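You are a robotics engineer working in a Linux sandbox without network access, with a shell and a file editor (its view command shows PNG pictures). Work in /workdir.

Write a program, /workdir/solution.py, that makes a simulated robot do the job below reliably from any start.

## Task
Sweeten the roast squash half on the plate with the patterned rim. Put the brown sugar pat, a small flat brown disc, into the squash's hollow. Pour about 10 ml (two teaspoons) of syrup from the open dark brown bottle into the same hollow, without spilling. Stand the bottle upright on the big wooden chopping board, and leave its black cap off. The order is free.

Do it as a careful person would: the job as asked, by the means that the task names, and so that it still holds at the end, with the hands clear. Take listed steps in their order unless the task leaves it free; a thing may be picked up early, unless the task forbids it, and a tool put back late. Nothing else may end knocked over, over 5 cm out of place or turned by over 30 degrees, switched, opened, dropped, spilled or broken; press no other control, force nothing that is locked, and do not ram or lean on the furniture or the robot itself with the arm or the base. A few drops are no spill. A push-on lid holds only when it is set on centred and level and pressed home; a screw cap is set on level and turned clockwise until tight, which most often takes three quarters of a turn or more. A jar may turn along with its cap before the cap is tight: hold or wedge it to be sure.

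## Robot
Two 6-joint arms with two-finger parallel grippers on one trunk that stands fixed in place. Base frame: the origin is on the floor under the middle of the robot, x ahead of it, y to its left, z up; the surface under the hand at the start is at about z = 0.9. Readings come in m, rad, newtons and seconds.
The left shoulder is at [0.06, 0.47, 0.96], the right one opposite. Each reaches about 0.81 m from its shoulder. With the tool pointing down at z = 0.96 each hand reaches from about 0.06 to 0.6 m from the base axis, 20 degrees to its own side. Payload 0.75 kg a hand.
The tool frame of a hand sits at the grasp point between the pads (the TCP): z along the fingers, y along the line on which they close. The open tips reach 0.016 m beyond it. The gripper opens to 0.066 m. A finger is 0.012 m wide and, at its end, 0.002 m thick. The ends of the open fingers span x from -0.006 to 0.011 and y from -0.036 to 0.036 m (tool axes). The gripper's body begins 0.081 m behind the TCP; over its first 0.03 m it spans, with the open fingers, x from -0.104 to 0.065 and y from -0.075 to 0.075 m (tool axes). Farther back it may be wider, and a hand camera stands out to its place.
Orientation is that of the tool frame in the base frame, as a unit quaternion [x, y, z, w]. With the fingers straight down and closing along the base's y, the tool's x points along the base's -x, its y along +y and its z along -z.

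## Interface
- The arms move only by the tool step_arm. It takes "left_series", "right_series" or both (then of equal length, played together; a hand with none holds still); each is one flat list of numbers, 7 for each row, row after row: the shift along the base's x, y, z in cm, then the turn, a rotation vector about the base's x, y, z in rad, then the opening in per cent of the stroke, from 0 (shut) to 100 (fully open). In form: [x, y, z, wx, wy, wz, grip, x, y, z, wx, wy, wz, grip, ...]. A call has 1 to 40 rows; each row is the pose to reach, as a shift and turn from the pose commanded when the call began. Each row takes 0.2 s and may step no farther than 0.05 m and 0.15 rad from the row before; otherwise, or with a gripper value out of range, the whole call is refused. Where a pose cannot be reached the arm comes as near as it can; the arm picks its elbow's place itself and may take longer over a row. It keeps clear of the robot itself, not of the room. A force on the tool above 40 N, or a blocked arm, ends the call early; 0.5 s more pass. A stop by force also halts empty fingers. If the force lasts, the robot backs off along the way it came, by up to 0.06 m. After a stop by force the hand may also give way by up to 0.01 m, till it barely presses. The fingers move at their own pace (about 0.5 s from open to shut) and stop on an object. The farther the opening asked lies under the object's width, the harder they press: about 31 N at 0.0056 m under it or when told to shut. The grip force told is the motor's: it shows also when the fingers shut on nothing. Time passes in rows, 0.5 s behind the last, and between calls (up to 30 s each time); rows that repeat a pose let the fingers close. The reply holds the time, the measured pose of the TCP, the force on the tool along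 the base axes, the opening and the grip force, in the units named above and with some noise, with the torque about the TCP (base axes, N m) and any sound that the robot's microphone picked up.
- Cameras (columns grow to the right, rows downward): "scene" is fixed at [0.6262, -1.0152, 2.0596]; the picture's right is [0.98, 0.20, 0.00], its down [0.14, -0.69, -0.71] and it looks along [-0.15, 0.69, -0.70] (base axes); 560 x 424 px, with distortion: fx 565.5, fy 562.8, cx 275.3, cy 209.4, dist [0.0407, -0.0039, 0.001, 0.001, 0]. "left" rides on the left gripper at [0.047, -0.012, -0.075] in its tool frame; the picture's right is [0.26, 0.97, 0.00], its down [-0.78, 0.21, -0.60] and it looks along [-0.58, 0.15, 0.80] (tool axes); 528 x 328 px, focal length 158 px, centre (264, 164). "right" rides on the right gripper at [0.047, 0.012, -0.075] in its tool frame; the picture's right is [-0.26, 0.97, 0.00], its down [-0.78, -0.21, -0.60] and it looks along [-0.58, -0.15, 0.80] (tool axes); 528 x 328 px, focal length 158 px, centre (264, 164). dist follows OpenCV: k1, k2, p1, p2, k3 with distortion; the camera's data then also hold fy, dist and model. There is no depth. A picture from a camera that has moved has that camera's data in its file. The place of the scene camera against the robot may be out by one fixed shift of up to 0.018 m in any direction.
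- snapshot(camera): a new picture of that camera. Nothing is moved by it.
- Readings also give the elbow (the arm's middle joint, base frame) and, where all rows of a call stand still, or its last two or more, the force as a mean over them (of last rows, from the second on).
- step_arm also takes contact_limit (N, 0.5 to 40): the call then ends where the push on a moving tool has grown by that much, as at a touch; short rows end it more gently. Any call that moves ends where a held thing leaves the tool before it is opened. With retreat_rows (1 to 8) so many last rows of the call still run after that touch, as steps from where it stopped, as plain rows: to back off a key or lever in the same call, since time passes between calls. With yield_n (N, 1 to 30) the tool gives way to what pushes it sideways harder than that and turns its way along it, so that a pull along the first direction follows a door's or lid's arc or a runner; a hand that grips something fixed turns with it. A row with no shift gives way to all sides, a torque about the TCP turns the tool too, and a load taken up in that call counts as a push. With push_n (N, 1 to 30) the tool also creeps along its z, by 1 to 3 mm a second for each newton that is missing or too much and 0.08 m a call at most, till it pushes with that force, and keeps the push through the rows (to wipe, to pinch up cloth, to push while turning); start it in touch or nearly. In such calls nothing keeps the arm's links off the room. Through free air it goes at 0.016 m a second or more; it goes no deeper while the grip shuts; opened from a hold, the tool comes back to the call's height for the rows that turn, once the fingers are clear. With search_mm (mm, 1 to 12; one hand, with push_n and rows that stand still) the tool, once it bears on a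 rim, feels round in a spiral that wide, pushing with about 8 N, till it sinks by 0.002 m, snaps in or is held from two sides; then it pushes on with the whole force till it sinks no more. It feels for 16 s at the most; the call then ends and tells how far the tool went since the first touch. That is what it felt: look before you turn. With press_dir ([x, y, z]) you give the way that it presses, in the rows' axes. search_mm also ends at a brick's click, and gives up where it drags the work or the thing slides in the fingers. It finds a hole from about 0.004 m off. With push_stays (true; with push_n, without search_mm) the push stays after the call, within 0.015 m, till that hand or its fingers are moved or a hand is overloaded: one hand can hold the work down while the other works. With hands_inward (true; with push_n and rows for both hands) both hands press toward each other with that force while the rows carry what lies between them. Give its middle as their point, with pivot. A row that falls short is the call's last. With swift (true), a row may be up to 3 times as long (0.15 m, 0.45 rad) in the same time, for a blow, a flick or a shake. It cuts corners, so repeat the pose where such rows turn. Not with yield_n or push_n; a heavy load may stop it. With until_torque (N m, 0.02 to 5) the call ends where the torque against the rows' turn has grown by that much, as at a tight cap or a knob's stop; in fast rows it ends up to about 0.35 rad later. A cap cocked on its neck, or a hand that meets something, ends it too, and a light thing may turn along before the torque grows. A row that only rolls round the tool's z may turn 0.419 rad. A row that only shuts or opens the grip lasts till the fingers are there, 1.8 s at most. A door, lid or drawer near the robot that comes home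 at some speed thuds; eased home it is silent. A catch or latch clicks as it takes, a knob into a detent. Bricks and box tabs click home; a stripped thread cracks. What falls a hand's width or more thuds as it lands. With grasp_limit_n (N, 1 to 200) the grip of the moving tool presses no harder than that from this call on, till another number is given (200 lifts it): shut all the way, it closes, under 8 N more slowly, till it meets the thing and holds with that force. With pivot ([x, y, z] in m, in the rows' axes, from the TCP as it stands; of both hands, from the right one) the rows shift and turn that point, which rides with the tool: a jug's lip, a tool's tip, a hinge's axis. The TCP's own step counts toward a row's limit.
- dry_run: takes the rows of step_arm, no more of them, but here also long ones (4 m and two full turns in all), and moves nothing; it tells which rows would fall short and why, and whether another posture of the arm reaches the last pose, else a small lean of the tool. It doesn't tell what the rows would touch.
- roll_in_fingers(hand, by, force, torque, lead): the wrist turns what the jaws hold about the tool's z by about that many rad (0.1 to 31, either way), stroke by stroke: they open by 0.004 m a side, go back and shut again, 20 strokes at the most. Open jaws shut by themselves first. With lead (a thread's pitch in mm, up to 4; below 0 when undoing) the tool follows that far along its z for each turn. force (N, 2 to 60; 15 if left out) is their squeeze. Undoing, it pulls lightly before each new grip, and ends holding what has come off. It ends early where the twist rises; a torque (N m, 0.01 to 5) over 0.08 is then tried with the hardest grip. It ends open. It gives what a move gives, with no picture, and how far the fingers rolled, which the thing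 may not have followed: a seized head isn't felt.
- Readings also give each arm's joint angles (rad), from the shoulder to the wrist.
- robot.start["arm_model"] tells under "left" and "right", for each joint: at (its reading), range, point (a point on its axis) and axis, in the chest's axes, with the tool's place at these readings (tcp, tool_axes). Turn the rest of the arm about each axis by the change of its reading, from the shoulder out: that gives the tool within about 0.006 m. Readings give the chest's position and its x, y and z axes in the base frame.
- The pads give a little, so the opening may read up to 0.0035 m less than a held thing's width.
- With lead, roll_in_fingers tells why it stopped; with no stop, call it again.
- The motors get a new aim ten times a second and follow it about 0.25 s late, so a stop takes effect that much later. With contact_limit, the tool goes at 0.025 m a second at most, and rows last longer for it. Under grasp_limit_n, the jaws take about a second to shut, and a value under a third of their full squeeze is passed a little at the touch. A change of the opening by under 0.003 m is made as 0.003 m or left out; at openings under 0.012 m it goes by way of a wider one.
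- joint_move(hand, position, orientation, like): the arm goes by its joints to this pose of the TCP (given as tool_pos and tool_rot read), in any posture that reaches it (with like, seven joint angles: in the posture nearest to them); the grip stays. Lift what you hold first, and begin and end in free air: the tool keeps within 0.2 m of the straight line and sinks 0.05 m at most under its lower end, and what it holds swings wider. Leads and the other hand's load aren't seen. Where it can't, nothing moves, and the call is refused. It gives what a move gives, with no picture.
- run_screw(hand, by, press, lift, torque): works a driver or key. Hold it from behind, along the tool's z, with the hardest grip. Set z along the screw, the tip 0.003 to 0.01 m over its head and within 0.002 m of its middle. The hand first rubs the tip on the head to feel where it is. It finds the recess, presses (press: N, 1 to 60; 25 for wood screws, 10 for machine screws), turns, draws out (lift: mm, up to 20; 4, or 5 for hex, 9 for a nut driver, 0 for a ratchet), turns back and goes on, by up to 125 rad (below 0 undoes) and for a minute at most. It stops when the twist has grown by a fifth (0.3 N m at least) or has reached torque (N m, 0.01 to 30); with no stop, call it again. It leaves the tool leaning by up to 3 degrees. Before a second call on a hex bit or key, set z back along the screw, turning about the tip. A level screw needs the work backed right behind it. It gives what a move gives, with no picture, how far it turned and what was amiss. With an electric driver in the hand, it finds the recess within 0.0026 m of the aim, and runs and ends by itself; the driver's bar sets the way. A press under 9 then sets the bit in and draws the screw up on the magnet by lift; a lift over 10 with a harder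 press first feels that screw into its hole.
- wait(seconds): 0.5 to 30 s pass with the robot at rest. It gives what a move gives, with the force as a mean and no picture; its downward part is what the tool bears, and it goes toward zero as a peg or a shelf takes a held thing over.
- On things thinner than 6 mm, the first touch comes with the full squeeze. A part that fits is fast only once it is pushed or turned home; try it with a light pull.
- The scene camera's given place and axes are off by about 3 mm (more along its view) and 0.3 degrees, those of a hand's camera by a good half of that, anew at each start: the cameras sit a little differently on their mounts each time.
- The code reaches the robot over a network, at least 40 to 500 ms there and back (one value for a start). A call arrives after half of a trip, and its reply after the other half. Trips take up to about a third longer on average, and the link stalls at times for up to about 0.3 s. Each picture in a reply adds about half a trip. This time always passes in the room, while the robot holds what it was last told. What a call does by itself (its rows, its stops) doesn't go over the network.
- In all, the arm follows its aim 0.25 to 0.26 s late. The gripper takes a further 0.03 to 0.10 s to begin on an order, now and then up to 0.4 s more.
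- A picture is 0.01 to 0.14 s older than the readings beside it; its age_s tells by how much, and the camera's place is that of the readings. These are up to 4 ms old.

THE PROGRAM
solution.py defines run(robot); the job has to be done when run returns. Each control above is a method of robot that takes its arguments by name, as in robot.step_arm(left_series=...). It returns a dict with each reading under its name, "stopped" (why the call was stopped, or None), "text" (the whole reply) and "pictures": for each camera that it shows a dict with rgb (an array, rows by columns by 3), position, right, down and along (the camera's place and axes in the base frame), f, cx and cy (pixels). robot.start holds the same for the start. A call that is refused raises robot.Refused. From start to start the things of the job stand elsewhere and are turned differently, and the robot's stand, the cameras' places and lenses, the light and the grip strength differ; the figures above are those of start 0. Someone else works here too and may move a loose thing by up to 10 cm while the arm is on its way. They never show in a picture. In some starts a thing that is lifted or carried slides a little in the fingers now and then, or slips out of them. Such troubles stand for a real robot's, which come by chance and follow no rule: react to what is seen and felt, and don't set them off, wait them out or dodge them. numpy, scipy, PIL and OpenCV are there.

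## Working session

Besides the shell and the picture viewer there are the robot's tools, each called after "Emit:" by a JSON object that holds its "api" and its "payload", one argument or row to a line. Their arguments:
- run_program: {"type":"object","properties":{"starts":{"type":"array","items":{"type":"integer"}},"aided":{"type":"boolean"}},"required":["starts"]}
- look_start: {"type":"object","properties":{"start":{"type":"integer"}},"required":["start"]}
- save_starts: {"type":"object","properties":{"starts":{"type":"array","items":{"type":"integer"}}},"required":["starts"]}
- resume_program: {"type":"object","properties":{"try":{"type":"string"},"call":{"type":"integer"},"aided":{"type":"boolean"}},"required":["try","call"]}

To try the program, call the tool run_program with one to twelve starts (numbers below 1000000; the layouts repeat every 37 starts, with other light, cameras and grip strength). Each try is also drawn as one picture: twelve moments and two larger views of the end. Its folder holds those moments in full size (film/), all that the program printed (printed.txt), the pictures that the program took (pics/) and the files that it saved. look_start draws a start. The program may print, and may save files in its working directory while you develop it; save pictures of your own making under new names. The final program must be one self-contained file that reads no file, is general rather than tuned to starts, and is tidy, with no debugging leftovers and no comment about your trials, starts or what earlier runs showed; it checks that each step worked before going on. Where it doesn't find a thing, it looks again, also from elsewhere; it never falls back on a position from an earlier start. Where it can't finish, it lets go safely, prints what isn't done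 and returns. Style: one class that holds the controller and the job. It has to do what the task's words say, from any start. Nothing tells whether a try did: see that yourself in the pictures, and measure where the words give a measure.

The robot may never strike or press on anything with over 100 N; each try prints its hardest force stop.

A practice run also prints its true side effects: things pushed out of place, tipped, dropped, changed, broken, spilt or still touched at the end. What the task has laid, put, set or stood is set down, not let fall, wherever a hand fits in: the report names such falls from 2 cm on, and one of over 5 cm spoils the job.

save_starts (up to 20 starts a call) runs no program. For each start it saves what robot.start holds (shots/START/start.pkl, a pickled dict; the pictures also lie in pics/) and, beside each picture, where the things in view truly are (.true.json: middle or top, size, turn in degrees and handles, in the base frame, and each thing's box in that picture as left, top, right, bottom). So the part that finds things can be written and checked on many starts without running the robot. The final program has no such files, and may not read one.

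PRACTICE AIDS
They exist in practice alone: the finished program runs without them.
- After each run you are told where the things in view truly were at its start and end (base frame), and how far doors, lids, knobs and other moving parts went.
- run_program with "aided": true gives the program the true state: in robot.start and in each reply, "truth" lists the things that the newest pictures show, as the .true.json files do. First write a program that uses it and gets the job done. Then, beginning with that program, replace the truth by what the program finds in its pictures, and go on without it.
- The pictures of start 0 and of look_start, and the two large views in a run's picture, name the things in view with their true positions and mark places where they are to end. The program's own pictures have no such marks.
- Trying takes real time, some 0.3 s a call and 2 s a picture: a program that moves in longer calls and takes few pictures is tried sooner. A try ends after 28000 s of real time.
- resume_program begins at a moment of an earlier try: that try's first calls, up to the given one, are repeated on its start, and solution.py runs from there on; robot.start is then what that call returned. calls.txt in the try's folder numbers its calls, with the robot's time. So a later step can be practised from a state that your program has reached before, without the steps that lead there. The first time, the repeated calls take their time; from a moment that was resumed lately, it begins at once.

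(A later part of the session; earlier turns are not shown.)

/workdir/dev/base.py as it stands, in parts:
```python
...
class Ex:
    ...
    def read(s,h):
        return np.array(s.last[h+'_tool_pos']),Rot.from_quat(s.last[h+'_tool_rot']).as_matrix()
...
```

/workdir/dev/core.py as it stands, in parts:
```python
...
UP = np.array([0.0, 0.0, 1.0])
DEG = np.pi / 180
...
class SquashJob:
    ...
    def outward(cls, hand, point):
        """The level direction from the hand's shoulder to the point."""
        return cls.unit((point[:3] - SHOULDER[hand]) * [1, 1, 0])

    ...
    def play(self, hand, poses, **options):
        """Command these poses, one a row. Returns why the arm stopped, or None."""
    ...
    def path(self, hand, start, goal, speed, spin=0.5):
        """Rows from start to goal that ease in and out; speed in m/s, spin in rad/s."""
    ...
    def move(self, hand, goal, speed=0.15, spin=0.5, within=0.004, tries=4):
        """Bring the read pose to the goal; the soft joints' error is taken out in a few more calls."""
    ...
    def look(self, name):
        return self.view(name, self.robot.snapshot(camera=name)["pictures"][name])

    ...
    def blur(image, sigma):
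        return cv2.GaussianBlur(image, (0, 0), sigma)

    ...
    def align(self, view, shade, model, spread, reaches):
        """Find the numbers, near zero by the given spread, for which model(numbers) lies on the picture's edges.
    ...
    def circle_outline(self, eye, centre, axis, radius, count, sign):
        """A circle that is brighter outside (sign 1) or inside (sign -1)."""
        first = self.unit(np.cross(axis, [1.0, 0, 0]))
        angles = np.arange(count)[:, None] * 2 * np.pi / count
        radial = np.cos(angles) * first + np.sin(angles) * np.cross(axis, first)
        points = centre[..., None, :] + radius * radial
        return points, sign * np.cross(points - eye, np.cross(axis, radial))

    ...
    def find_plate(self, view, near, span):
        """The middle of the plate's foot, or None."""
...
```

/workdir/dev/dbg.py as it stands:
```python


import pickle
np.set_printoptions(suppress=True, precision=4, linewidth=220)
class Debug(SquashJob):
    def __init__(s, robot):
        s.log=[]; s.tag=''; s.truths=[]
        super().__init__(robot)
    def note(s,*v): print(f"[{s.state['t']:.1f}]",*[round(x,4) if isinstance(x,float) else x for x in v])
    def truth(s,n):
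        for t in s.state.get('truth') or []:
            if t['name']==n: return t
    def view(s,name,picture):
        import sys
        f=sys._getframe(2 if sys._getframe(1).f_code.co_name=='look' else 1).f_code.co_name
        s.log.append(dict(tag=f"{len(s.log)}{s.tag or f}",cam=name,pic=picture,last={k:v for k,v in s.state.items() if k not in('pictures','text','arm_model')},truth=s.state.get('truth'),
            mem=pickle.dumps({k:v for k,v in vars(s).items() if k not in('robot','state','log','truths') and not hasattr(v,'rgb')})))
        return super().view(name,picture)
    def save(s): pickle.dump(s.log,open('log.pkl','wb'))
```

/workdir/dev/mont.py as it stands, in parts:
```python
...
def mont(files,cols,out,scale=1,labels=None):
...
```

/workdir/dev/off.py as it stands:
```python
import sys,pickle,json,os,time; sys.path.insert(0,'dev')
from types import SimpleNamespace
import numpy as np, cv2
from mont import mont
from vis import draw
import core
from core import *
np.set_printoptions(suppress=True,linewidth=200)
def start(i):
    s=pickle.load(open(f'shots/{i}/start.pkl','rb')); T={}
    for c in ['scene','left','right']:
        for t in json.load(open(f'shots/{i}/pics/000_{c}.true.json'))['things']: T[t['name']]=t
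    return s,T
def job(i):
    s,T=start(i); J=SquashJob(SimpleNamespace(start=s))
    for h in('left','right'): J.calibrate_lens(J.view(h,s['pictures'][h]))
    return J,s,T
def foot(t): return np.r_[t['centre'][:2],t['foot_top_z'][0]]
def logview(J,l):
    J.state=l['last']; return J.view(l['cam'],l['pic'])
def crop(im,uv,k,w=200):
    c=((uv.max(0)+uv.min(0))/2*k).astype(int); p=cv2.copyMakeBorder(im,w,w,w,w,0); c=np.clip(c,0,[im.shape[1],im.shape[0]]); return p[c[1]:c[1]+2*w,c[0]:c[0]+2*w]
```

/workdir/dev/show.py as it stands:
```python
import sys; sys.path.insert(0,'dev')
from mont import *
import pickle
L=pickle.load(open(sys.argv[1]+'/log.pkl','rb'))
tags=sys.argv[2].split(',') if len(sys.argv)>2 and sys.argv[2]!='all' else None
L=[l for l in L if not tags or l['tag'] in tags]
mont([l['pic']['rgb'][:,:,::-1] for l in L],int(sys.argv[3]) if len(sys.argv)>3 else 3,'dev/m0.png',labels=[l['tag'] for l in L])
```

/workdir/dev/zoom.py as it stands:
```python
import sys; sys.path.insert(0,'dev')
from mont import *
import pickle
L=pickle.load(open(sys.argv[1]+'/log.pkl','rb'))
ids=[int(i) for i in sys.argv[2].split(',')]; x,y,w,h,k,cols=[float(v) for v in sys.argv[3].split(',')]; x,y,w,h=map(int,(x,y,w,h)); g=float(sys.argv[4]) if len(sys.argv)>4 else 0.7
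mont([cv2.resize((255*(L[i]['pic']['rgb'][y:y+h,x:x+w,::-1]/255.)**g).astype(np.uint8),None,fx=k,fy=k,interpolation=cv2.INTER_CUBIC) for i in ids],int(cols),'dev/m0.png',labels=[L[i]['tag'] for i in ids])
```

```bash
cd /workdir; cat dev/mont.py dev/vis.py; python3 -c "
import pickle
L=pickle.load(open('runs/006_start0/log.pkl','rb'))
for i,l in enumerate(L): print(i,l['tag'],l['cam'],round(l['last']['t'],1))
"; python3 dev/zoom.py runs/006_start0 9,27,28,29,30,31,33,35,36 205,50,110,110,4.5,3 0.6; cat runs/006_start0/printed.txt | cut -c1-250 | tail -30
```

```text
import sys,cv2,numpy as np
def mont(files,cols,out,scale=1,labels=None):
    ims=[cv2.imread(f) if isinstance(f,str) else f for f in files]
    h=max(i.shape[0] for i in ims);w=max(i.shape[1] for i in ims)
    rows=(len(ims)+cols-1)//cols
    M=np.zeros((rows*h,cols*w,3),np.uint8)
    for k,i in enumerate(ims):
        i=i.copy()
        if labels: cv2.putText(i,str(labels[k]),(5,18),0,0.6,(0,255,255),2)
        M[k//cols*h:k//cols*h+i.shape[0],k%cols*w:k%cols*w+i.shape[1]]=i
    if scale!=1: M=cv2.resize(M,None,fx=scale,fy=scale,interpolation=cv2.INTER_CUBIC if scale>1 else cv2.INTER_AREA)
    cv2.imwrite(out,M)
import numpy as np, cv2, pickle, json
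from scipy.spatial.transform import Rotation as Rot
from scipy.optimize import least_squares
MC={'left':np.array([0.047,-0.0124,-0.0755]),'right':np.array([0.047,0.0124,-0.0755])}
MR={'left':np.array([[0.2555,0.9668,0],[-0.7763,0.205,-0.596],[-0.5762,0.1525,0.803]]),'right':np.array([[-0.2555,0.9668,0],[-0.7763,-0.205,-0.596],[-0.5762,-0.1525,0.803]])}
def cam(pic):
    c=dict(pic); R=np.array([pic['right'],pic['down'],pic['along']]); u,_,v=np.linalg.svd(R); c['R']=u@v; c['C']=np.array(pic['position']); return c
def proj(c,P):
    q=(np.asarray(P)-c['C'])@c['R'].T; z=np.maximum(q[...,2],1e-3); x=q[...,0]/z; y=q[...,1]/z
    if c.get('dist') is not None:
        k1,k2,p1,p2,k3=c['dist']; r=x*x+y*y; g=1+r*(k1+r*(k2+r*k3))
        x,y=x*g+2*p1*x*y+p2*(r+2*x*x),y*g+p1*(r+2*y*y)+2*p2*x*y
    return np.stack([c['f']*x+c['cx']-0.5,c.get('fy',c['f'])*y+c['cy']-0.5],-1)
def samp(im,uv):
    uv=np.asarray(uv,np.float32); sh=uv.shape[:-1]; uv=uv.reshape(sh[0],-1,2)
    o=cv2.remap(im,uv[...,0],uv[...,1],cv2.INTER_LINEAR,borderMode=cv2.BORDER_REPLICATE); return o.reshape(sh+im.shape[2:])
def fmask(h,shape=(328,528)):
    m=np.zeros(shape,np.uint8)
    for P in [[(0,100),(75,116),(214,110),(215,130),(95,328),(0,328)],[(308,152),(315,138),(430,195),(490,205),(528,240),(528,328),(345,328)]]:
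        P=np.array(P); 
        if h=='right': P[:,0]=527-P[:,0]
        cv2.fillPoly(m,[P],1)
    return cv2.dilate(m,np.ones((11,11)))
def moved(c,x,piv):
    Q=Rot.from_rotvec(x[3:6]).as_matrix(); d=dict(c); d['C']=piv+Q@(c['C']-piv)+x[:3]; d['R']=c['R']@Q.T; return d
def tool(c,h):
    Q=c['R'].T@MR[h]; return c['C']-Q@MC[h],Q
def search(F,uv,n,pol,reach):
    s=np.arange(-reach-1,reach+1.01,0.5); v=samp(F,uv[:,None]+s[None,:,None]*n[:,None])
    g=(v[:,4:]-v[:,:-4])*pol[:,None]; g=np.where(pol[:,None]==0,abs(v[:,4:]-v[:,:-4]),g); s=s[2:-2]
    k=np.clip(np.argmax(g*np.exp(-0.3*(s/reach)**2),1),1,len(s)-2); i=np.arange(len(k))
    a,b,c=g[i,k-1],g[i,k],g[i,k+1]; d=np.clip(0.5*(a-c)/np.minimum(a-2*b+c,-1e-6),-1,1)
    return s[k]+0.5*d,b
def circ(o,r,n=120):
    a=np.arange(n)*2*np.pi/n; return np.asarray(o)+r*np.c_[np.cos(a),np.sin(a),0*a]
def normals(uv,uv2):
    t=np.roll(uv,-1,0)-np.roll(uv,1,0); n=np.c_[t[:,1],-t[:,0]]; n/=np.linalg.norm(n,axis=1)[:,None]+1e-9
    return n*np.sign(((uv2-uv)*n).sum(1))[:,None]
def ok(uv,mask):
    h,w=mask.shape; i=(uv[:,0]>3)&(uv[:,0]<w-4)&(uv[:,1]>3)&(uv[:,1]<h-4)
    return i&(mask[np.clip(uv[:,1],0,h-1).astype(int),np.clip(uv[:,0],0,w-1).astype(int)]==0)
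def draw(rgb,pts,k=3):
    im=cv2.resize(rgb[:,:,::-1],None,fx=k,fy=k,interpolation=cv2.INTER_CUBIC)
    for P,col in pts:
        for u,v in P:
            if abs(u)<3000 and abs(v)<3000: cv2.circle(im,(int(round((u+0.5)*k-0.5)),int(round((v+0.5)*k-0.5))),1,col,-1)
    return im
0 0run left 0.0
1 1run right 0.0
2 2take_bottle left 6.8
3 3take_bottle left 11.9
4 4take_bottle left 14.8
5 5take_bottle left 16.6
6 6take_bottle left 18.8
7 7run left 21.0
8 8run left 25.0
9 9ref right 31.5
10 10r60 right 39.0
11 11r80 right 41.5
12 12r90.0_0 right 44.2
13 13r90.0_1 right 45.9
14 14r91.0_0 right 46.9
15 15r91.0_1 right 48.7
16 16r92.0_0 right 49.6
17 17r92.0_1 right 51.3
18 18r93.0_0 right 52.2
19 19r93.0_1 right 54.0
20 20r94.0_0 right 54.9
21 21r94.0_1 right 56.6
22 22r95.0_0 right 57.5
23 23r95.0_1 right 59.2
24 24r96.0_0 right 60.1
25 25r96.0_1 right 61.9
26 26r97.0_0 right 62.8
27 27r97.0_1 right 64.5
28 28r98.0_0 right 65.5
29 29r98.0_1 right 67.2
30 30r99.0_0 right 68.1
31 31r99.0_1 right 69.9
32 32r100.0_0 right 70.8
33 33r100.0_1 right 72.6
34 34s scene 72.6
35 35end right 74.6
36 36end right 78.3
37 37end scene 78.3
[11.9] bottle 1 [0.4273 0.1126 0.8997] [ 0.0042  0.0047 -0.0048] 0.0063 [-0.9505  1.364   0.    ]
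[14.8] bottle 2 [0.4279 0.1145 0.9001] [ 0.0003 -0.0011 -0.0001] 0.0006 [-0.6793  1.5283  0.    ]
[16.6] bottle 3 [0.4282 0.1153 0.9004] [-0.0003 -0.0012 -0.0005] 0.001 [-0.7625  1.3519  0.    ]
[18.8] bottle 4 [0.4284 0.1163 0.9004] [-0.0001 -0.0018 -0.0001] 0.0013 [-0.6545  1.3904  0.    ]
True 0.0515 31.2 {'name': 'maple syrup bottle', 'centre': [0.435, 0.129, 0.975], 'size': [0.056, 0.056, 0.15], 'yaw': -25.0, 'tilt': 0, 'foot_top_z': [0.9, 1.05]}
namespace(foot=array([0.0628, 0.    , 0.0174]), axis=array([-0.9396, -0.0034, -0.3422]))
False namespace(foot=array([0.0628, 0.    , 0.0174]), axis=array([-0.9396, -0.0034, -0.3422]))
False namespace(foot=array([0.0628, 0.    , 0.0174]), axis=array([-0.9396, -0.0034, -0.3422])) {'name': 'maple syrup bottle', 'centre': [0.433, 0.126, 1.056], 'size': [0.056, 0.056, 0.15], 'yaw': -26.0, 'tilt': 1, 'foot_top_z': [0.98, 1.131]}
90.0 83.5 44.2 81 [0.482, -0.078, 0.982] [0.942, 1.021] [20.1485 90.336 ] {'name': 'squash', 'top': [0.41, -0.1, 0.919], 'size': [0.032, 0.032], 'yaw': -90.0}
90.0 83.5 45.9 81 [0.482, -0.079, 0.982] [0.942, 1.022] [20.0168 90.1922] {'name': 'squash', 'top': [0.41, -0.1, 0.919], 'size': [0.032, 0.032], 'yaw': -90.0}
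91.0 84.4 46.9 82 [0.482, -0.079, 0.982] [0.944, 1.021] [19.8934 91.3489] {'name': 'squash', 'top': [0.41, -0.1, 0.919], 'size': [0.032, 0.032], 'yaw': -90.0}
91.0 84.4 48.7 82 [0.482, -0.08, 0.983] [0.944, 1.021] [19.9432 91.1869] {'name': 'squash', 'top': [0.41, -0.1, 0.919], 'size': [0.032, 0.032], 'yaw': -90.0}
92.0 85.2 49.6 83 [0.482, -0.08, 0.984] [0.947, 1.022] [19.699  92.2395] {'name': 'squash', 'top': [0.41, -0.1, 0.919], 'size': [0.032, 0.032], 'yaw': -90.0}
92.0 85.2 51.3 83 [0.482, -0.081, 0.985] [0.947, 1.022] [19.699  92.2369] {'name': 'squash', 'top': [0.41, -0.1, 0.919], 'size': [0.032, 0.032], 'yaw': -90.0}
93.0 86.1 52.2 84 [0.482, -0.08, 0.984] [0.948, 1.02] [19.7518 93.0963] {'name': 'squash', 'top': [0.41, -0.1, 0.919], 'size': [0.032, 0.032], 'yaw': -90.0}
93.0 86.1 54.0 84 [0.482, -0.081, 0.985] [0.948, 1.021] [19.6449 93.161 ] {'name': 'squash', 'top': [0.41, -0.1, 0.919], 'size': [0.032, 0.032], 'yaw': -90.0}
94.0 87.0 54.9 85 [0.483, -0.081, 0.984] [0.949, 1.019] [19.8474 94.0685] {'name': 'squash', 'top': [0.41, -0.1, 0.919], 'size': [0.032, 0.032], 'yaw': -90.0}
94.0 87.0 56.6 85 [0.483, -0.081, 0.984] [0.95, 1.019] [19.8474 94.062 ] {'name': 'squash', 'top': [0.41, -0.1, 0.919], 'size': [0.032, 0.032], 'yaw': -90.0}
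95.0 87.9 57.5 85 [0.483, -0.081, 0.984] [0.95, 1.018] [19.8809 94.8597] {'name': 'squash', 'top': [0.41, -0.1, 0.919], 'size': [0.032, 0.032], 'yaw': -90.0}
95.0 87.9 59.2 85 [0.482, -0.081, 0.984] [0.95, 1.018] [19.8809 94.8526] {'name': 'squash', 'top': [0.41, -0.1, 0.919], 'size': [0.032, 0.032], 'yaw': -90.0}
96.0 88.8 60.1 86 [0.482, -0.082, 0.986] [0.953, 1.019] [20.0119 95.9882] {'name': 'squash', 'top': [0.41, -0.1, 0.919], 'size': [0.032, 0.032], 'yaw': -90.0}
96.0 88.8 61.9 86 [0.482, -0.082, 0.986] [0.953, 1.019] [20.0119 95.9833] {'name': 'squash', 'top': [0.41, -0.1, 0.919], 'size': [0.032, 0.032], 'yaw': -90.0}
97.0 89.6 62.8 87 [0.482, -0.083, 0.986] [0.954, 1.018] [20.1114 97.0382] {'name': 'squash', 'top': [0.41, -0.1, 0.919], 'size': [0.032, 0.032], 'yaw': -90.0}
97.0 89.6 64.5 87 [0.482, -0.083, 0.987] [0.955, 1.02] [20.0242 96.9972] {'name': 'squash', 'top': [0.41, -0.1, 0.919], 'size': [0.032, 0.032], 'yaw': -90.0}
98.0 90.5 65.5 88 [0.482, -0.083, 0.987] [0.955, 1.019] [20.3765 97.8032] {'name': 'squash', 'top': [0.41, -0.1, 0.919], 'size': [0.032, 0.032], 'yaw': -90.0}
98.0 90.5 67.2 88 [0.482, -0.084, 0.987] [0.956, 1.019] [20.1744 97.903 ] {'name': 'squash', 'top': [0.41, -0.1, 0.919], 'size': [0.032, 0.032], 'yaw': -90.0}
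99.0 91.4 68.1 89 [0.482, -0.084, 0.988] [0.958, 1.019] [19.999 98.946] {'name': 'squash', 'top': [0.41, -0.1, 0.919], 'size': [0.032, 0.032], 'yaw': -90.0}
99.0 91.4 69.9 89 [0.482, -0.085, 0.989] [0.959, 1.019] [19.9316 99.184 ] {'name': 'squash', 'top': [0.41, -0.1, 0.919], 'size': [0.032, 0.032], 'yaw': -90.0}
100.0 92.3 70.8 90 [0.482, -0.085, 0.989] [0.959, 1.018] [ 20.2305 100.1419] {'name': 'squash', 'top': [0.41, -0.1, 0.919], 'size': [0.032, 0.032], 'yaw': -90.0}
100.0 92.3 72.6 90 [0.482, -0.085, 0.989] [0.96, 1.019] [ 20.1934 100.1975] {'name': 'squash', 'top': [0.41, -0.1, 0.919], 'size': [0.032, 0.032], 'yaw': -90.0}
```

View /workdir/dev/m0.png

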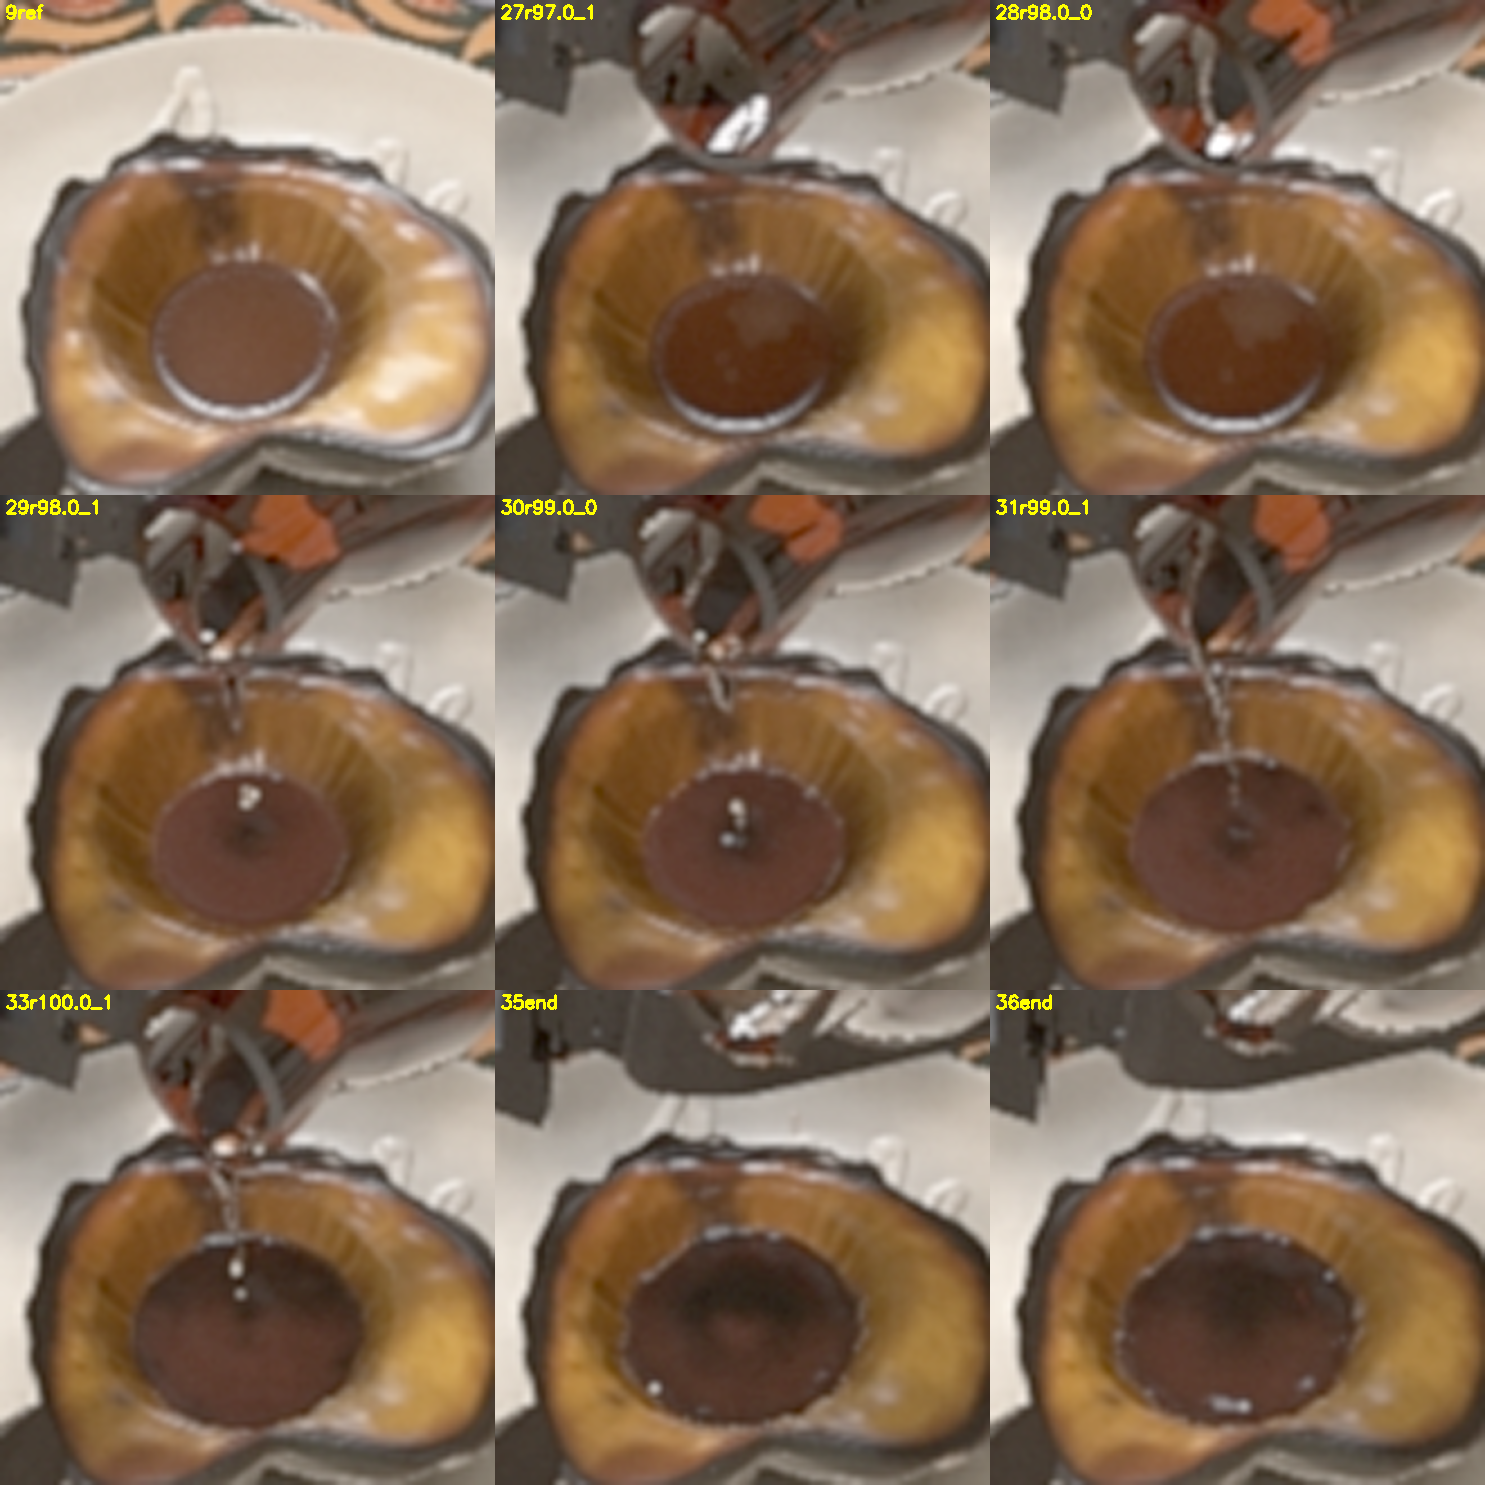

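```bash
cd /workdir; cat > dev/pool1.py <<'EOF'
from off import *
J,s,T=job(0)
L=pickle.load(open('runs/006_start0/log.pkl','rb'))
ims=[]
for i in [9,12,20,27,28,29,30,31,32,33,35,36]:
    v=logview(J,L[i]); p=J.find_plate(v,np.array([0.41,-0.1,0.9]),0.03)
    c=J.blur(v.rgb,0.5); f=255*np.clip((c[...,1]-c[...,2])/(c[...,1]+c[...,2]+10)*1.5,0,1)
    f2=c[...,1]-c[...,2]
    h=p+0.0195*UP
    out=[]
    # free circle in the plane z=0.9195
    for F in (f,f2*3,c[...,1]*2):
        n,share,hits=J.align(v,F.astype(np.float32),lambda n:J.circle_outline(v.eye,h+[n[0],n[1],0],UP,0.0225+n[2],60,1),[0.01,0.01,0.01],(8,6,4,3,2,2))
        out.append((np.round(n*1e3,2),round(share,2)))
    print(i,(p*1e3).round(1),np.degrees(J.lean['right']).round(2),((v.eye-h)*1e3).round(1),out)
    ims.append(cv2.resize(np.hstack([f[50:160,205:315],np.clip(f2[50:160,205:315]*3,0,255)]).astype(np.uint8),None,fx=2.4,fy=2.4,interpolation=cv2.INTER_CUBIC)[...,None].repeat(3,2))
mont(ims,3,'dev/m0.png')
EOF
python3 dev/pool1.py
```

```text
9 [405.3 -93.3 901.1] [1.78 1.36 0.  ] [-60.9 -79.1 143.8] [(array([2.29, 2.45, 0.99]), np.float64(0.83)), (array([2.16, 1.66, 1.24]), np.float64(0.77)), (array([ 5.55, -0.88,  0.89]), np.float64(0.48))]
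12 [404.9 -93.4 900.9] [1.81 1.43 0.  ] [-59.6 -77.6 145.5] [(array([2.3 , 2.2 , 0.93]), np.float64(0.87)), (array([2.39, 1.47, 1.28]), np.float64(0.77)), (array([ 5.94, -1.17,  1.18]), np.float64(0.55))]
20 [405.1 -93.4 900.8] [1.76 1.44 0.  ] [-59.4 -76.9 145.4] [(array([2.58, 2.06, 1.08]), np.float64(0.73)), (array([2.55, 1.33, 1.45]), np.float64(0.68)), (array([ 5.32, -1.32,  0.42]), np.float64(0.47))]
27 [405.2 -93.5 901.1] [1.8  1.43 0.  ] [-59.4 -76.9 144.9] [(array([2.58, 2.12, 1.02]), np.float64(0.82)), (array([2.32, 1.47, 1.15]), np.float64(0.73)), (array([ 6.5 , -1.45,  1.03]), np.float64(0.47))]
28 [405.2 -93.4 901. ] [1.84 1.41 0.  ] [-59.4 -77.  144.8] [(array([2.52, 2.16, 1.14]), np.float64(0.82)), (array([2.49, 1.55, 1.32]), np.float64(0.77)), (array([ 5.99, -1.35,  1.16]), np.float64(0.62))]
29 [405.2 -93.4 900.9] [1.82 1.4  0.  ] [-59.5 -76.9 144.8] [(array([2.57, 3.37, 1.14]), np.float64(0.77)), (array([1.83, 2.33, 0.68]), np.float64(0.77)), (array([-0.3 , -0.19,  0.75]), np.float64(0.47))]
30 [405.3 -93.4 901. ] [1.81 1.39 0.  ] [-59.5 -76.9 144.7] [(array([2.6 , 3.6 , 1.83]), np.float64(0.72)), (array([2.37, 2.21, 1.91]), np.float64(0.62)), (array([-0.41,  0.58,  1.1 ]), np.float64(0.57))]
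31 [405.3 -93.5 900.9] [1.77 1.39 0.  ] [-59.5 -76.7 144.7] [(array([3.55, 5.01, 3.54]), np.float64(0.82)), (array([2.6 , 2.71, 3.98]), np.float64(0.67)), (array([0.79, 2.53, 2.8 ]), np.float64(0.62))]
32 [405.3 -93.5 901. ] [1.8 1.4 0. ] [-59.5 -76.8 144.6] [(array([3.81, 4.89, 5.06]), np.float64(0.72)), (array([2.81, 2.46, 5.24]), np.float64(0.58)), (array([2.16, 2.64, 3.52]), np.float64(0.68))]
33 [405.2 -93.5 901. ] [1.79 1.42 0.  ] [-59.4 -76.8 144.6] [(array([4.59, 6.62, 5.73]), np.float64(0.72)), (array([3.5 , 4.22, 6.2 ]), np.float64(0.78)), (array([3.12, 3.79, 5.21]), np.float64(0.8))]
35 [405.1 -93.5 901. ] [1.81 1.43 0.  ] [-59.3 -76.8 144.5] [(array([4.28, 5.44, 8.18]), np.float64(0.77)), (array([3.52, 5.15, 7.05]), np.float64(0.72)), (array([3.81, 4.52, 5.55]), np.float64(0.83))]
36 [405.  -93.3 900.9] [1.84 1.4  0.  ] [-59.5 -76.8 144.3] [(array([4.47, 7.04, 6.95]), np.float64(0.55)), (array([3.64, 5.33, 6.97]), np.float64(0.7)), (array([3.77, 4.29, 5.61]), np.float64(0.87))]
```

View /workdir/dev/m0.png

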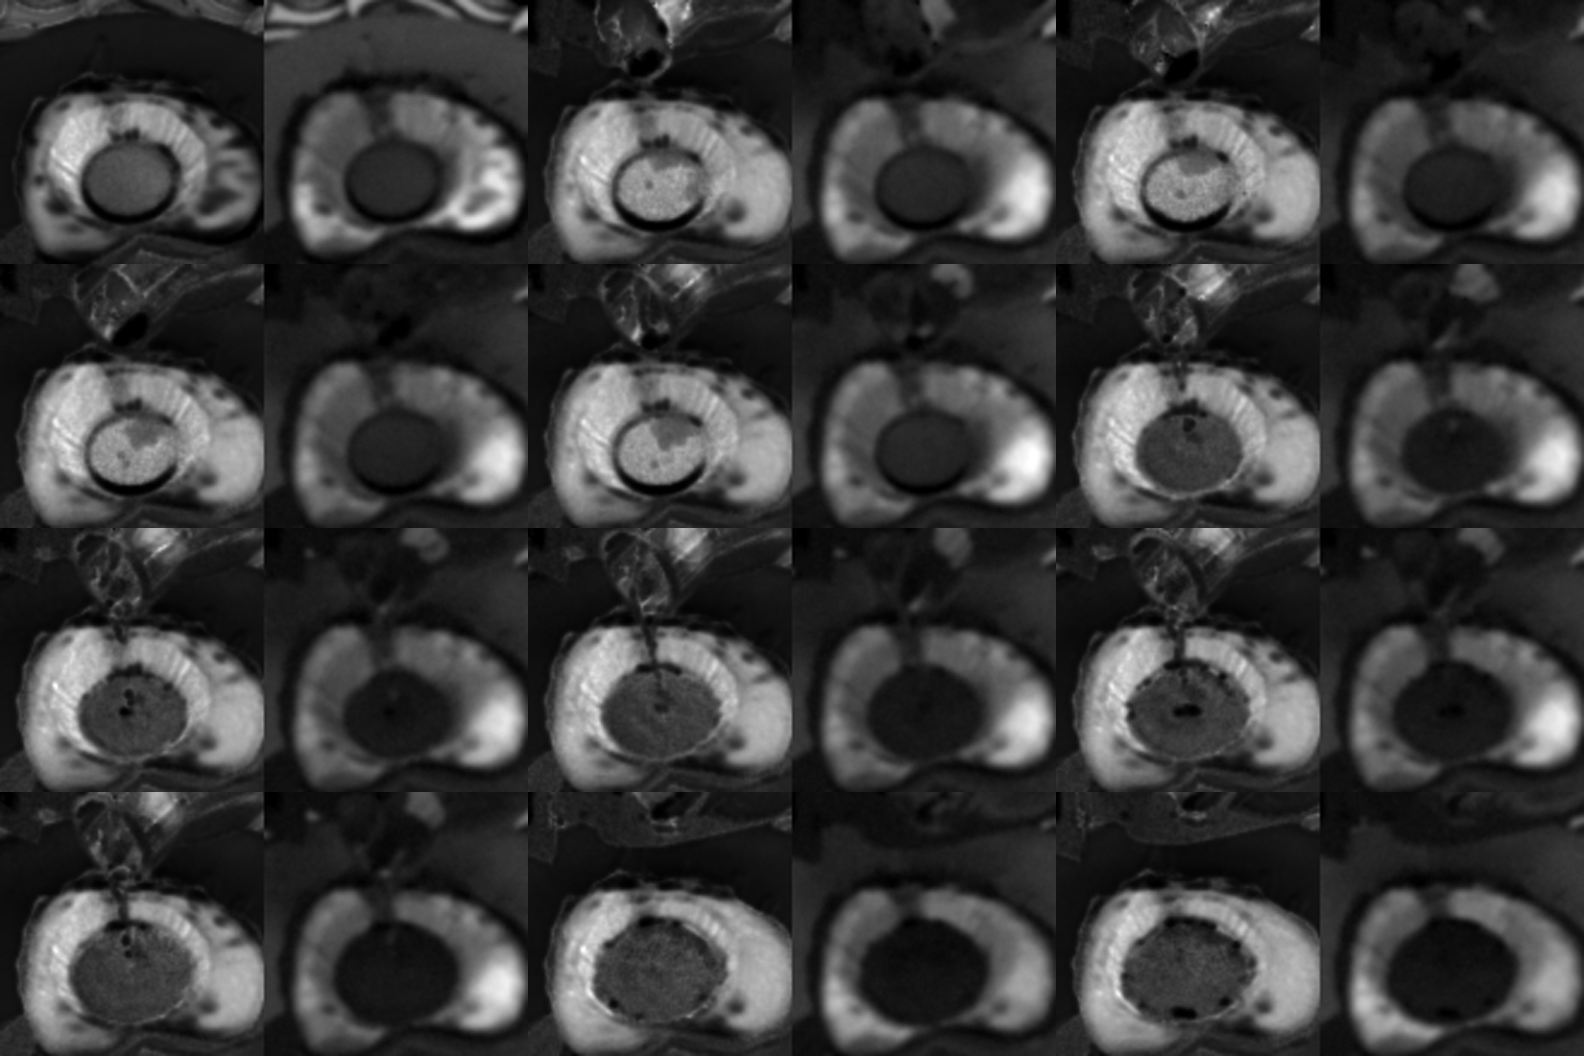

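```bash
cd /workdir; ls runs/006_start0; cut -c1-150 runs/006_start0/calls.txt | tail -62
```

```text
calls.txt
film
film.png
log.pkl
pics
printed.txt
solution.py
30 31.6 s snapshot
31 34.4 s step_arm
32 35.2 s step_arm
33 37.0 s step_arm
34 38.2 s step_arm
35 39.0 s step_arm
36 39.1 s snapshot
37 40.3 s step_arm
38 41.5 s step_arm
39 41.6 s snapshot
40 42.6 s step_arm
41 43.4 s step_arm
42 44.2 s step_arm
43 44.3 s snapshot
44 45.9 s wait
45 46.0 s snapshot
46 46.9 s step_arm
47 47.0 s snapshot
48 48.7 s wait
49 48.8 s snapshot
50 49.6 s step_arm
51 49.7 s snapshot
52 51.3 s wait
53 51.4 s snapshot
54 52.2 s step_arm
55 52.3 s snapshot
56 54.0 s wait
57 54.0 s snapshot
58 54.9 s step_arm
59 55.0 s snapshot
60 56.6 s wait
61 56.7 s snapshot
62 57.5 s step_arm
63 57.6 s snapshot
64 59.2 s wait
65 59.3 s snapshot
66 60.1 s step_arm
67 60.2 s snapshot
68 61.9 s wait
69 62.0 s snapshot
70 62.8 s step_arm
71 62.9 s snapshot
72 64.5 s wait
73 64.6 s snapshot
74 65.5 s step_arm
75 65.6 s snapshot
76 67.2 s wait
77 67.3 s snapshot
78 68.1 s step_arm
79 68.2 s snapshot
80 69.9 s wait
81 69.9 s snapshot
82 70.8 s step_arm
83 70.9 s snapshot
84 72.6 s wait
85 72.6 s snapshot
86 72.8 s snapshot
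87 74.6 s step_arm
88 74.7 s snapshot
89 78.3 s wait
90 78.4 s snapshot
91 78.5 s snapshot
```

```bash
cd /workdir; cat > dev/exp2.py <<'EOF'
def run(robot):
    e=Debug(robot); e.grip['left']=0.0
    sq=np.array([0.405,-0.0935,0.919])
    try:
        P=e.command['left']
        e.play('left',e.path('left',P,P+[0,0,0.04,0,-25*DEG],0.05,0.25))
        P=e.command['left']
        e.play('left',e.path('left',P,np.r_[0.40,0.22,1.08,P[3:]],0.08,0.25))
        v=e.outward('right',sq); s=np.cross(UP,v)
        for k,(a,b,c,p) in enumerate([(-0.058,0,0.066,32),(-0.02,0,0.06,55),(0.0,0,0.06,75),(0.0,0.035,0.06,60),(0.0,-0.035,0.06,60),(-0.085,0,0.055,20),(0.03,0,0.07,85)]):
            e.move('right',np.r_[sq+a*v+b*s+c*UP,p*DEG,165*DEG],0.08,tries=1); e.tag=f'v{k}'; e.look('right')
        e.move('right',np.r_[sq-0.1*v+0.15*UP,40*DEG,165*DEG],tries=0)
        P=e.command['left']
        e.play('left',e.path('left',P,P+[0,0,0.03,-10*DEG,165*DEG-P[4]],0.05,0.3))
        for k in range(3): e.state=robot.wait(seconds=30)
        e.look('scene'); print(e.state['text'])
    finally: e.save()
EOF
cat dev/core.py dev/dbg.py dev/exp2.py > solution.py
```

```text
(no output)
```

Emit:
{"api": "resume_program", "payload": {
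  "try": "006_start0",
  "call": 91,
  "aided": true
}}

```text
start 0: the program ran to its end; ended at 206 s after 26 calls; force stops 0; side effects: syrup bottle tipped; syrup bottle is still touched; something was spilt; picture: runs/007_start0/film.png
truly, at the start (base frame, m): brown sugar pat middle [0.281, -0.401, 0.905], turned -172.0 degrees; squash top [0.41, -0.1, 0.919], turned -90.0 degrees; maple syrup bottle middle [0.435, 0.129, 0.975], turned -25.0 degrees; roast squash half middle [0.406, -0.107, 0.927], turned -90.0 degrees; butcher block board middle [0.774, 0.433, 0.919], turned -90.0 degrees; patterned plate middle [0.41, -0.1, 0.913], turned -90.0 degrees; syrup bottle cap middle [0.45, 0.25, 0.909], turned -90.0 degrees; steel vanilla cup middle [0.615, 0.182, 0.953], turned -90.0 degrees; mug middle [0.66, -0.16, 0.947], turned 110.0 degrees
truly, at the end (base frame, m): brown sugar pat middle [0.281, -0.401, 0.905], turned -172.0 degrees; squash top [0.41, -0.1, 0.919], turned -90.0 degrees; maple syrup bottle middle [0.396, 0.237, 1.117], turned -64.0 degrees; roast squash half middle [0.406, -0.107, 0.927], turned -90.0 degrees; butcher block board middle [0.774, 0.433, 0.919], turned -90.0 degrees; patterned plate middle [0.41, -0.1, 0.913], turned -90.0 degrees; syrup bottle cap middle [0.45, 0.25, 0.909], turned -90.0 degrees; steel vanilla cup middle [0.615, 0.182, 0.953], turned -90.0 degrees; cinnamon stick middle [0.603, 0.337, 0.942], turned -148.0 degrees; mug middle [0.66, -0.16, 0.947], turned 110.0 degrees; spice grater middle [0.576, 0.525, 0.947], turned -93.0 degrees; tongs middle [0.686, -0.27, 0.915], turned 0.0 degrees; tasting spoon middle [0.73, 0.178, 0.945], turned 3.0 degrees; top baking cabinet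 drawer middle [0.477, -0.47, 0.779], slid to 0.0 (shut 0.0, open 0.475)
truly, parts that move: dial turns from 0 (shut) to 355 (open) degrees: 0 at the start, 0 to 0 on the way, 0 at the end; top baking cabinet drawer slides from 0 (shut) to 475 (open) mm: 0 at the start, 0 to 0 on the way, 0 at the end; kitchen scale tare button slides from 0 (shut) to 2 (open) mm: -0 at the start, -0 to -0 on the way, -0 at the end
t: 206.0
left_tool_pos: [0.3995, 0.2165, 1.1122]
left_tool_rot: [0.743, 0.288, 0.323, 0.511]
left_force: [0.5, -0.6, -4.0]
left_mean force: [1.05, -1.33, -3.23]
left_moment: [-0.03, -0.02, -0.02]
left_gripper_width: 0.0502
left_grasp_force: 28.0
left_joint angles: [0.646, -0.37, 0.0, 2.264, -2.962, 0.052, 1.199]
left_elbow: [0.018, 0.502, 1.261]
right_tool_pos: [0.3383, -0.1662, 1.0698]
right_tool_rot: [0.775, 0.469, 0.407, -0.119]
right_force: [0.9, 0.8, 0.2]
right_mean force: [0.69, 1.14, -0.28]
right_moment: [0.03, -0.01, -0.03]
right_gripper_width: 0.066
right_grasp_force: 0.1
right_joint angles: [0.829, -0.307, 0.0, 2.1, 0.003, 0.475, 2.878]
right_elbow: [0.0369, -0.4948, 1.2639]
chest position: [0.0001, 0.0, 0.9602]
chest axes: [[1.0, 0.0, 0.0], [0.0, 1.0, 0.0], [0.0, 0.0, 1.0]]
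```

```bash
cd /workdir; python3 - <<'EOF'
s=open('dev/exp2.py').read()
i=s.index("        e.move('right',np.r_[sq-0.1*v")
s=s[:i]+"    finally: e.save()\n"
open('dev/exp2.py','w').write(s)
EOF
cat dev/core.py dev/dbg.py dev/exp2.py > solution.py; python3 dev/show.py runs/007_start0 all 3
```

```text
(no output)
```

Emit:
{"api": "resume_program", "payload": {
  "try": "006_start0",
  "call": 43,
  "aided": true
}}

```text
start 0: the program ran to its end; ended at 72 s after 19 calls; force stops 0; side effects: syrup bottle tipped; syrup bottle is still touched; picture: runs/008_start0/film.png
truly, at the start (base frame, m): brown sugar pat middle [0.281, -0.401, 0.905], turned -172.0 degrees; squash top [0.41, -0.1, 0.919], turned -90.0 degrees; maple syrup bottle middle [0.435, 0.129, 0.975], turned -25.0 degrees; roast squash half middle [0.406, -0.107, 0.927], turned -90.0 degrees; butcher block board middle [0.774, 0.433, 0.919], turned -90.0 degrees; patterned plate middle [0.41, -0.1, 0.913], turned -90.0 degrees; syrup bottle cap middle [0.45, 0.25, 0.909], turned -90.0 degrees; steel vanilla cup middle [0.615, 0.182, 0.953], turned -90.0 degrees; mug middle [0.66, -0.16, 0.947], turned 110.0 degrees
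truly, at the end (base frame, m): brown sugar pat middle [0.281, -0.401, 0.905], turned -172.0 degrees; squash top [0.412, -0.1, 0.919], turned -81.0 degrees; maple syrup bottle middle [0.396, 0.237, 1.065], turned -54.0 degrees; roast squash half middle [0.409, -0.108, 0.927], turned -81.0 degrees; butcher block board middle [0.774, 0.433, 0.919], turned -90.0 degrees; patterned plate middle [0.41, -0.1, 0.913], turned -90.0 degrees; syrup bottle cap middle [0.45, 0.25, 0.909], turned -90.0 degrees; steel vanilla cup middle [0.615, 0.182, 0.953], turned -90.0 degrees; cinnamon stick middle [0.603, 0.337, 0.942], turned -148.0 degrees; mug middle [0.66, -0.16, 0.947], turned 110.0 degrees; tongs middle [0.686, -0.27, 0.915], turned 0.0 degrees; spice grater middle [0.576, 0.525, 0.947], turned -93.0 degrees; tasting spoon middle [0.73, 0.178, 0.945], turned 3.0 degrees; dial middle [0.825, -0.045, 0.948], turned to 0.0 degrees (shut 0.0, open 355.0); kitchen timer middle [0.825, -0.045, 0.917], turned -90.0 degrees; steel peppercorn cup middle [0.805, 0.06, 0.923], turned -90.0 degrees
truly, parts that move: dial turns from 0 (shut) to 355 (open) degrees: 0 at the start, 0 to 0 on the way, 0 at the end; top baking cabinet drawer slides from 0 (shut) to 475 (open) mm: 0 at the start, 0 to 0 on the way, 0 at the end; kitchen scale tare button slides from 0 (shut) to 2 (open) mm: -0 at the start, -0 to -0 on the way, -0 at the end
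```

View /workdir/dev/m0.png

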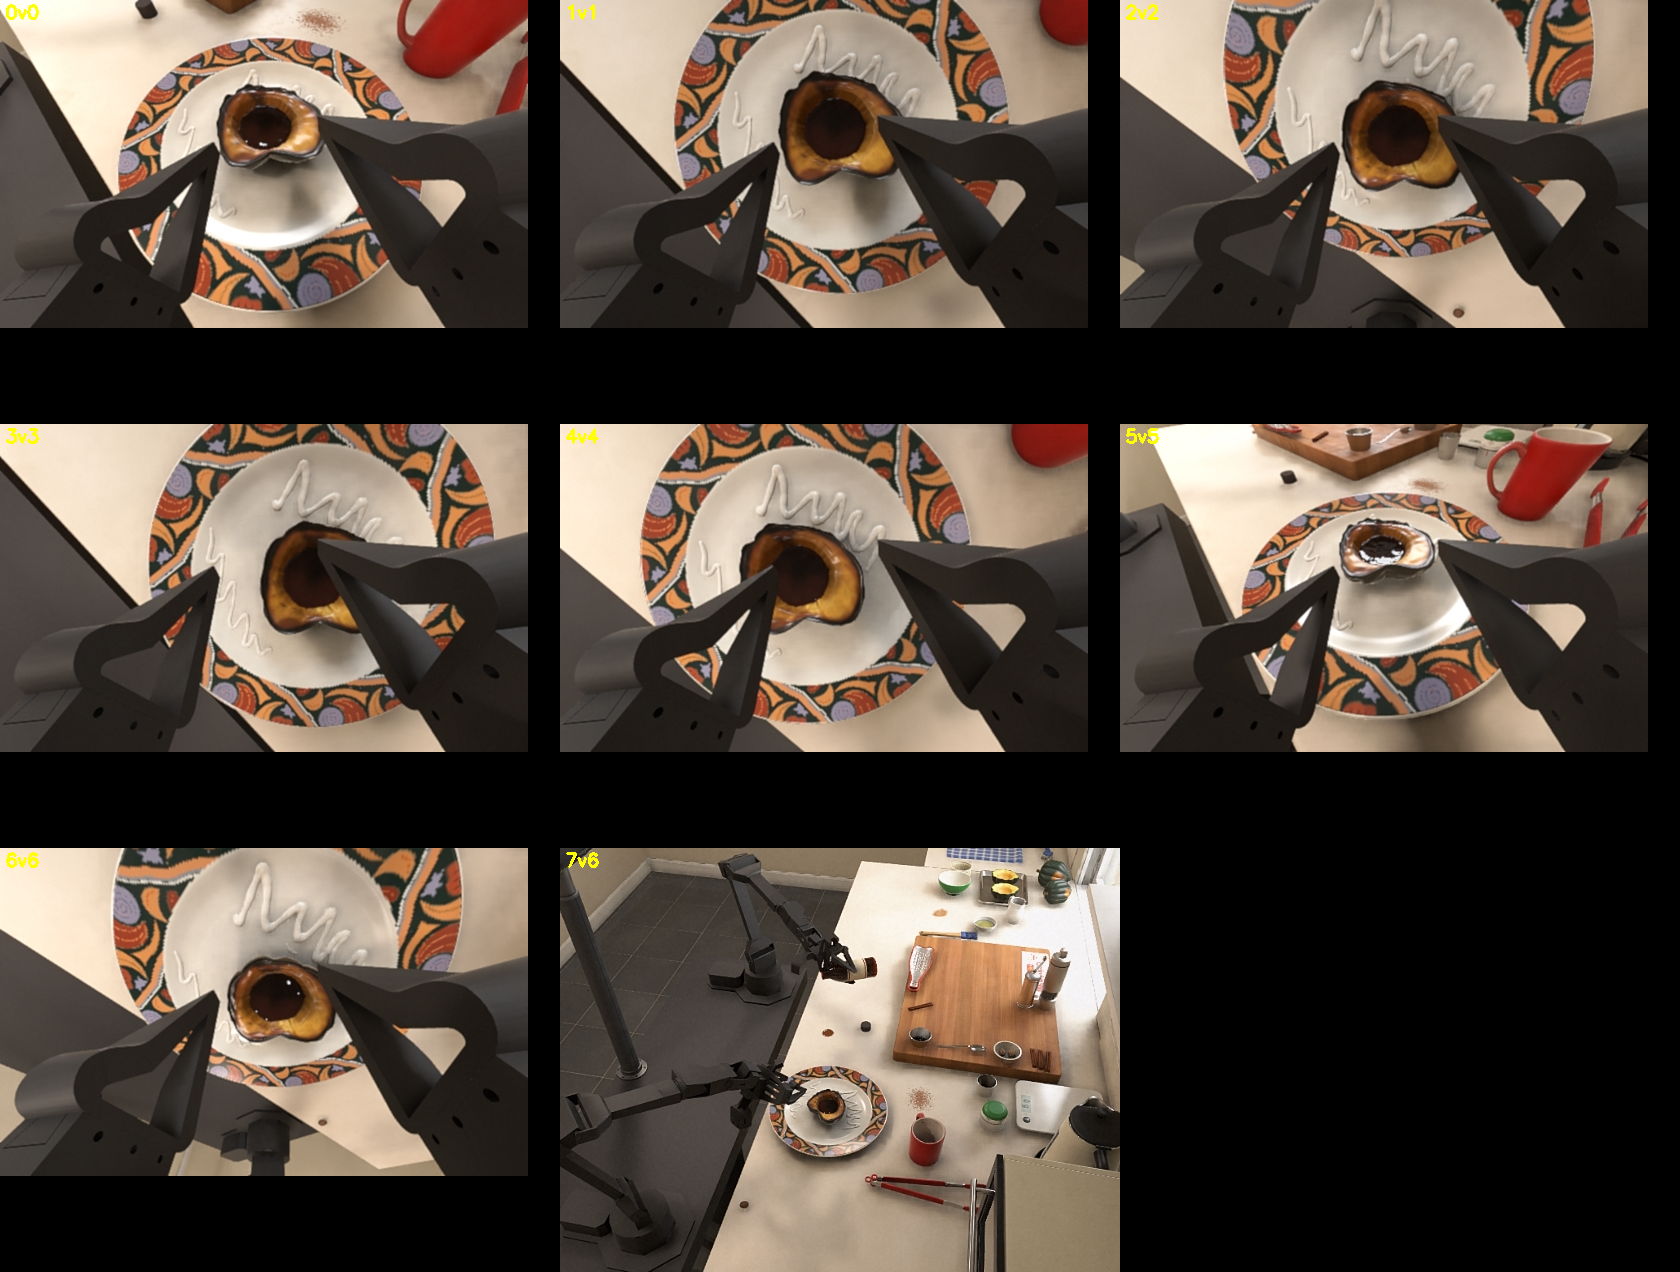

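```bash
cd /workdir; python3 - <<'EOF'
import sys; sys.path.insert(0,'dev')
from off import *
ims=[];lab=[]
for r in('007','008'):
    L=pickle.load(open(f'runs/{r}_start0/log.pkl','rb'))
    for l in L[:7]:
        ims.append(cv2.resize((255*(l['pic']['rgb'][70:210,190:340,::-1]/255.)**0.7).astype(np.uint8),None,fx=2.6,fy=2.6,interpolation=cv2.INTER_CUBIC)); lab.append(r+l['tag'])
        print(r,l['tag'],l['last']['right_tool_pos'],[t for t in l['truth'] if t['name']=='squash'])
mont(ims,4,'dev/m0.png',labels=lab)
EOF
```

```text
007 0v0 [0.3677, -0.1369, 0.9845] [{'name': 'squash', 'top': [0.41, -0.1, 0.919], 'size': [0.032, 0.032], 'yaw': -90.0}]
007 1v1 [0.3881, -0.11, 0.9786] [{'name': 'squash', 'top': [0.41, -0.1, 0.919], 'size': [0.032, 0.032], 'yaw': -90.0}]
007 2v2 [0.4053, -0.0914, 0.9791] [{'name': 'squash', 'top': [0.41, -0.1, 0.919], 'size': [0.032, 0.032], 'yaw': -90.0}]
007 3v3 [0.3806, -0.069, 0.9769] [{'name': 'squash', 'top': [0.41, -0.1, 0.919], 'size': [0.032, 0.032], 'yaw': -90.0}]
007 4v4 [0.4283, -0.1154, 0.9785] [{'name': 'squash', 'top': [0.41, -0.1, 0.919], 'size': [0.032, 0.032], 'yaw': -90.0}]
007 5v5 [0.348, -0.157, 0.9845] [{'name': 'squash', 'top': [0.41, -0.1, 0.919], 'size': [0.032, 0.032], 'yaw': -90.0}]
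007 6v6 [0.4248, -0.0713, 0.9875] [{'name': 'squash', 'top': [0.41, -0.1, 0.919], 'size': [0.032, 0.032], 'yaw': -90.0}]
008 0v0 [0.3667, -0.1374, 0.9842] [{'name': 'squash', 'top': [0.412, -0.1, 0.919], 'size': [0.032, 0.032], 'yaw': -81.0}]
008 1v1 [0.3891, -0.1085, 0.978] [{'name': 'squash', 'top': [0.412, -0.1, 0.919], 'size': [0.032, 0.032], 'yaw': -81.0}]
008 2v2 [0.4048, -0.0923, 0.9786] [{'name': 'squash', 'top': [0.412, -0.1, 0.919], 'size': [0.032, 0.032], 'yaw': -81.0}]
008 3v3 [0.3798, -0.068, 0.9777] [{'name': 'squash', 'top': [0.412, -0.1, 0.919], 'size': [0.032, 0.032], 'yaw': -81.0}]
008 4v4 [0.4279, -0.1163, 0.9784] [{'name': 'squash', 'top': [0.412, -0.1, 0.919], 'size': [0.032, 0.032], 'yaw': -81.0}]
008 5v5 [0.348, -0.157, 0.9839] [{'name': 'squash', 'top': [0.412, -0.1, 0.919], 'size': [0.032, 0.032], 'yaw': -81.0}]
008 6v6 [0.4238, -0.0707, 0.9875] [{'name': 'squash', 'top': [0.412, -0.1, 0.919], 'size': [0.032, 0.032], 'yaw': -81.0}]
```

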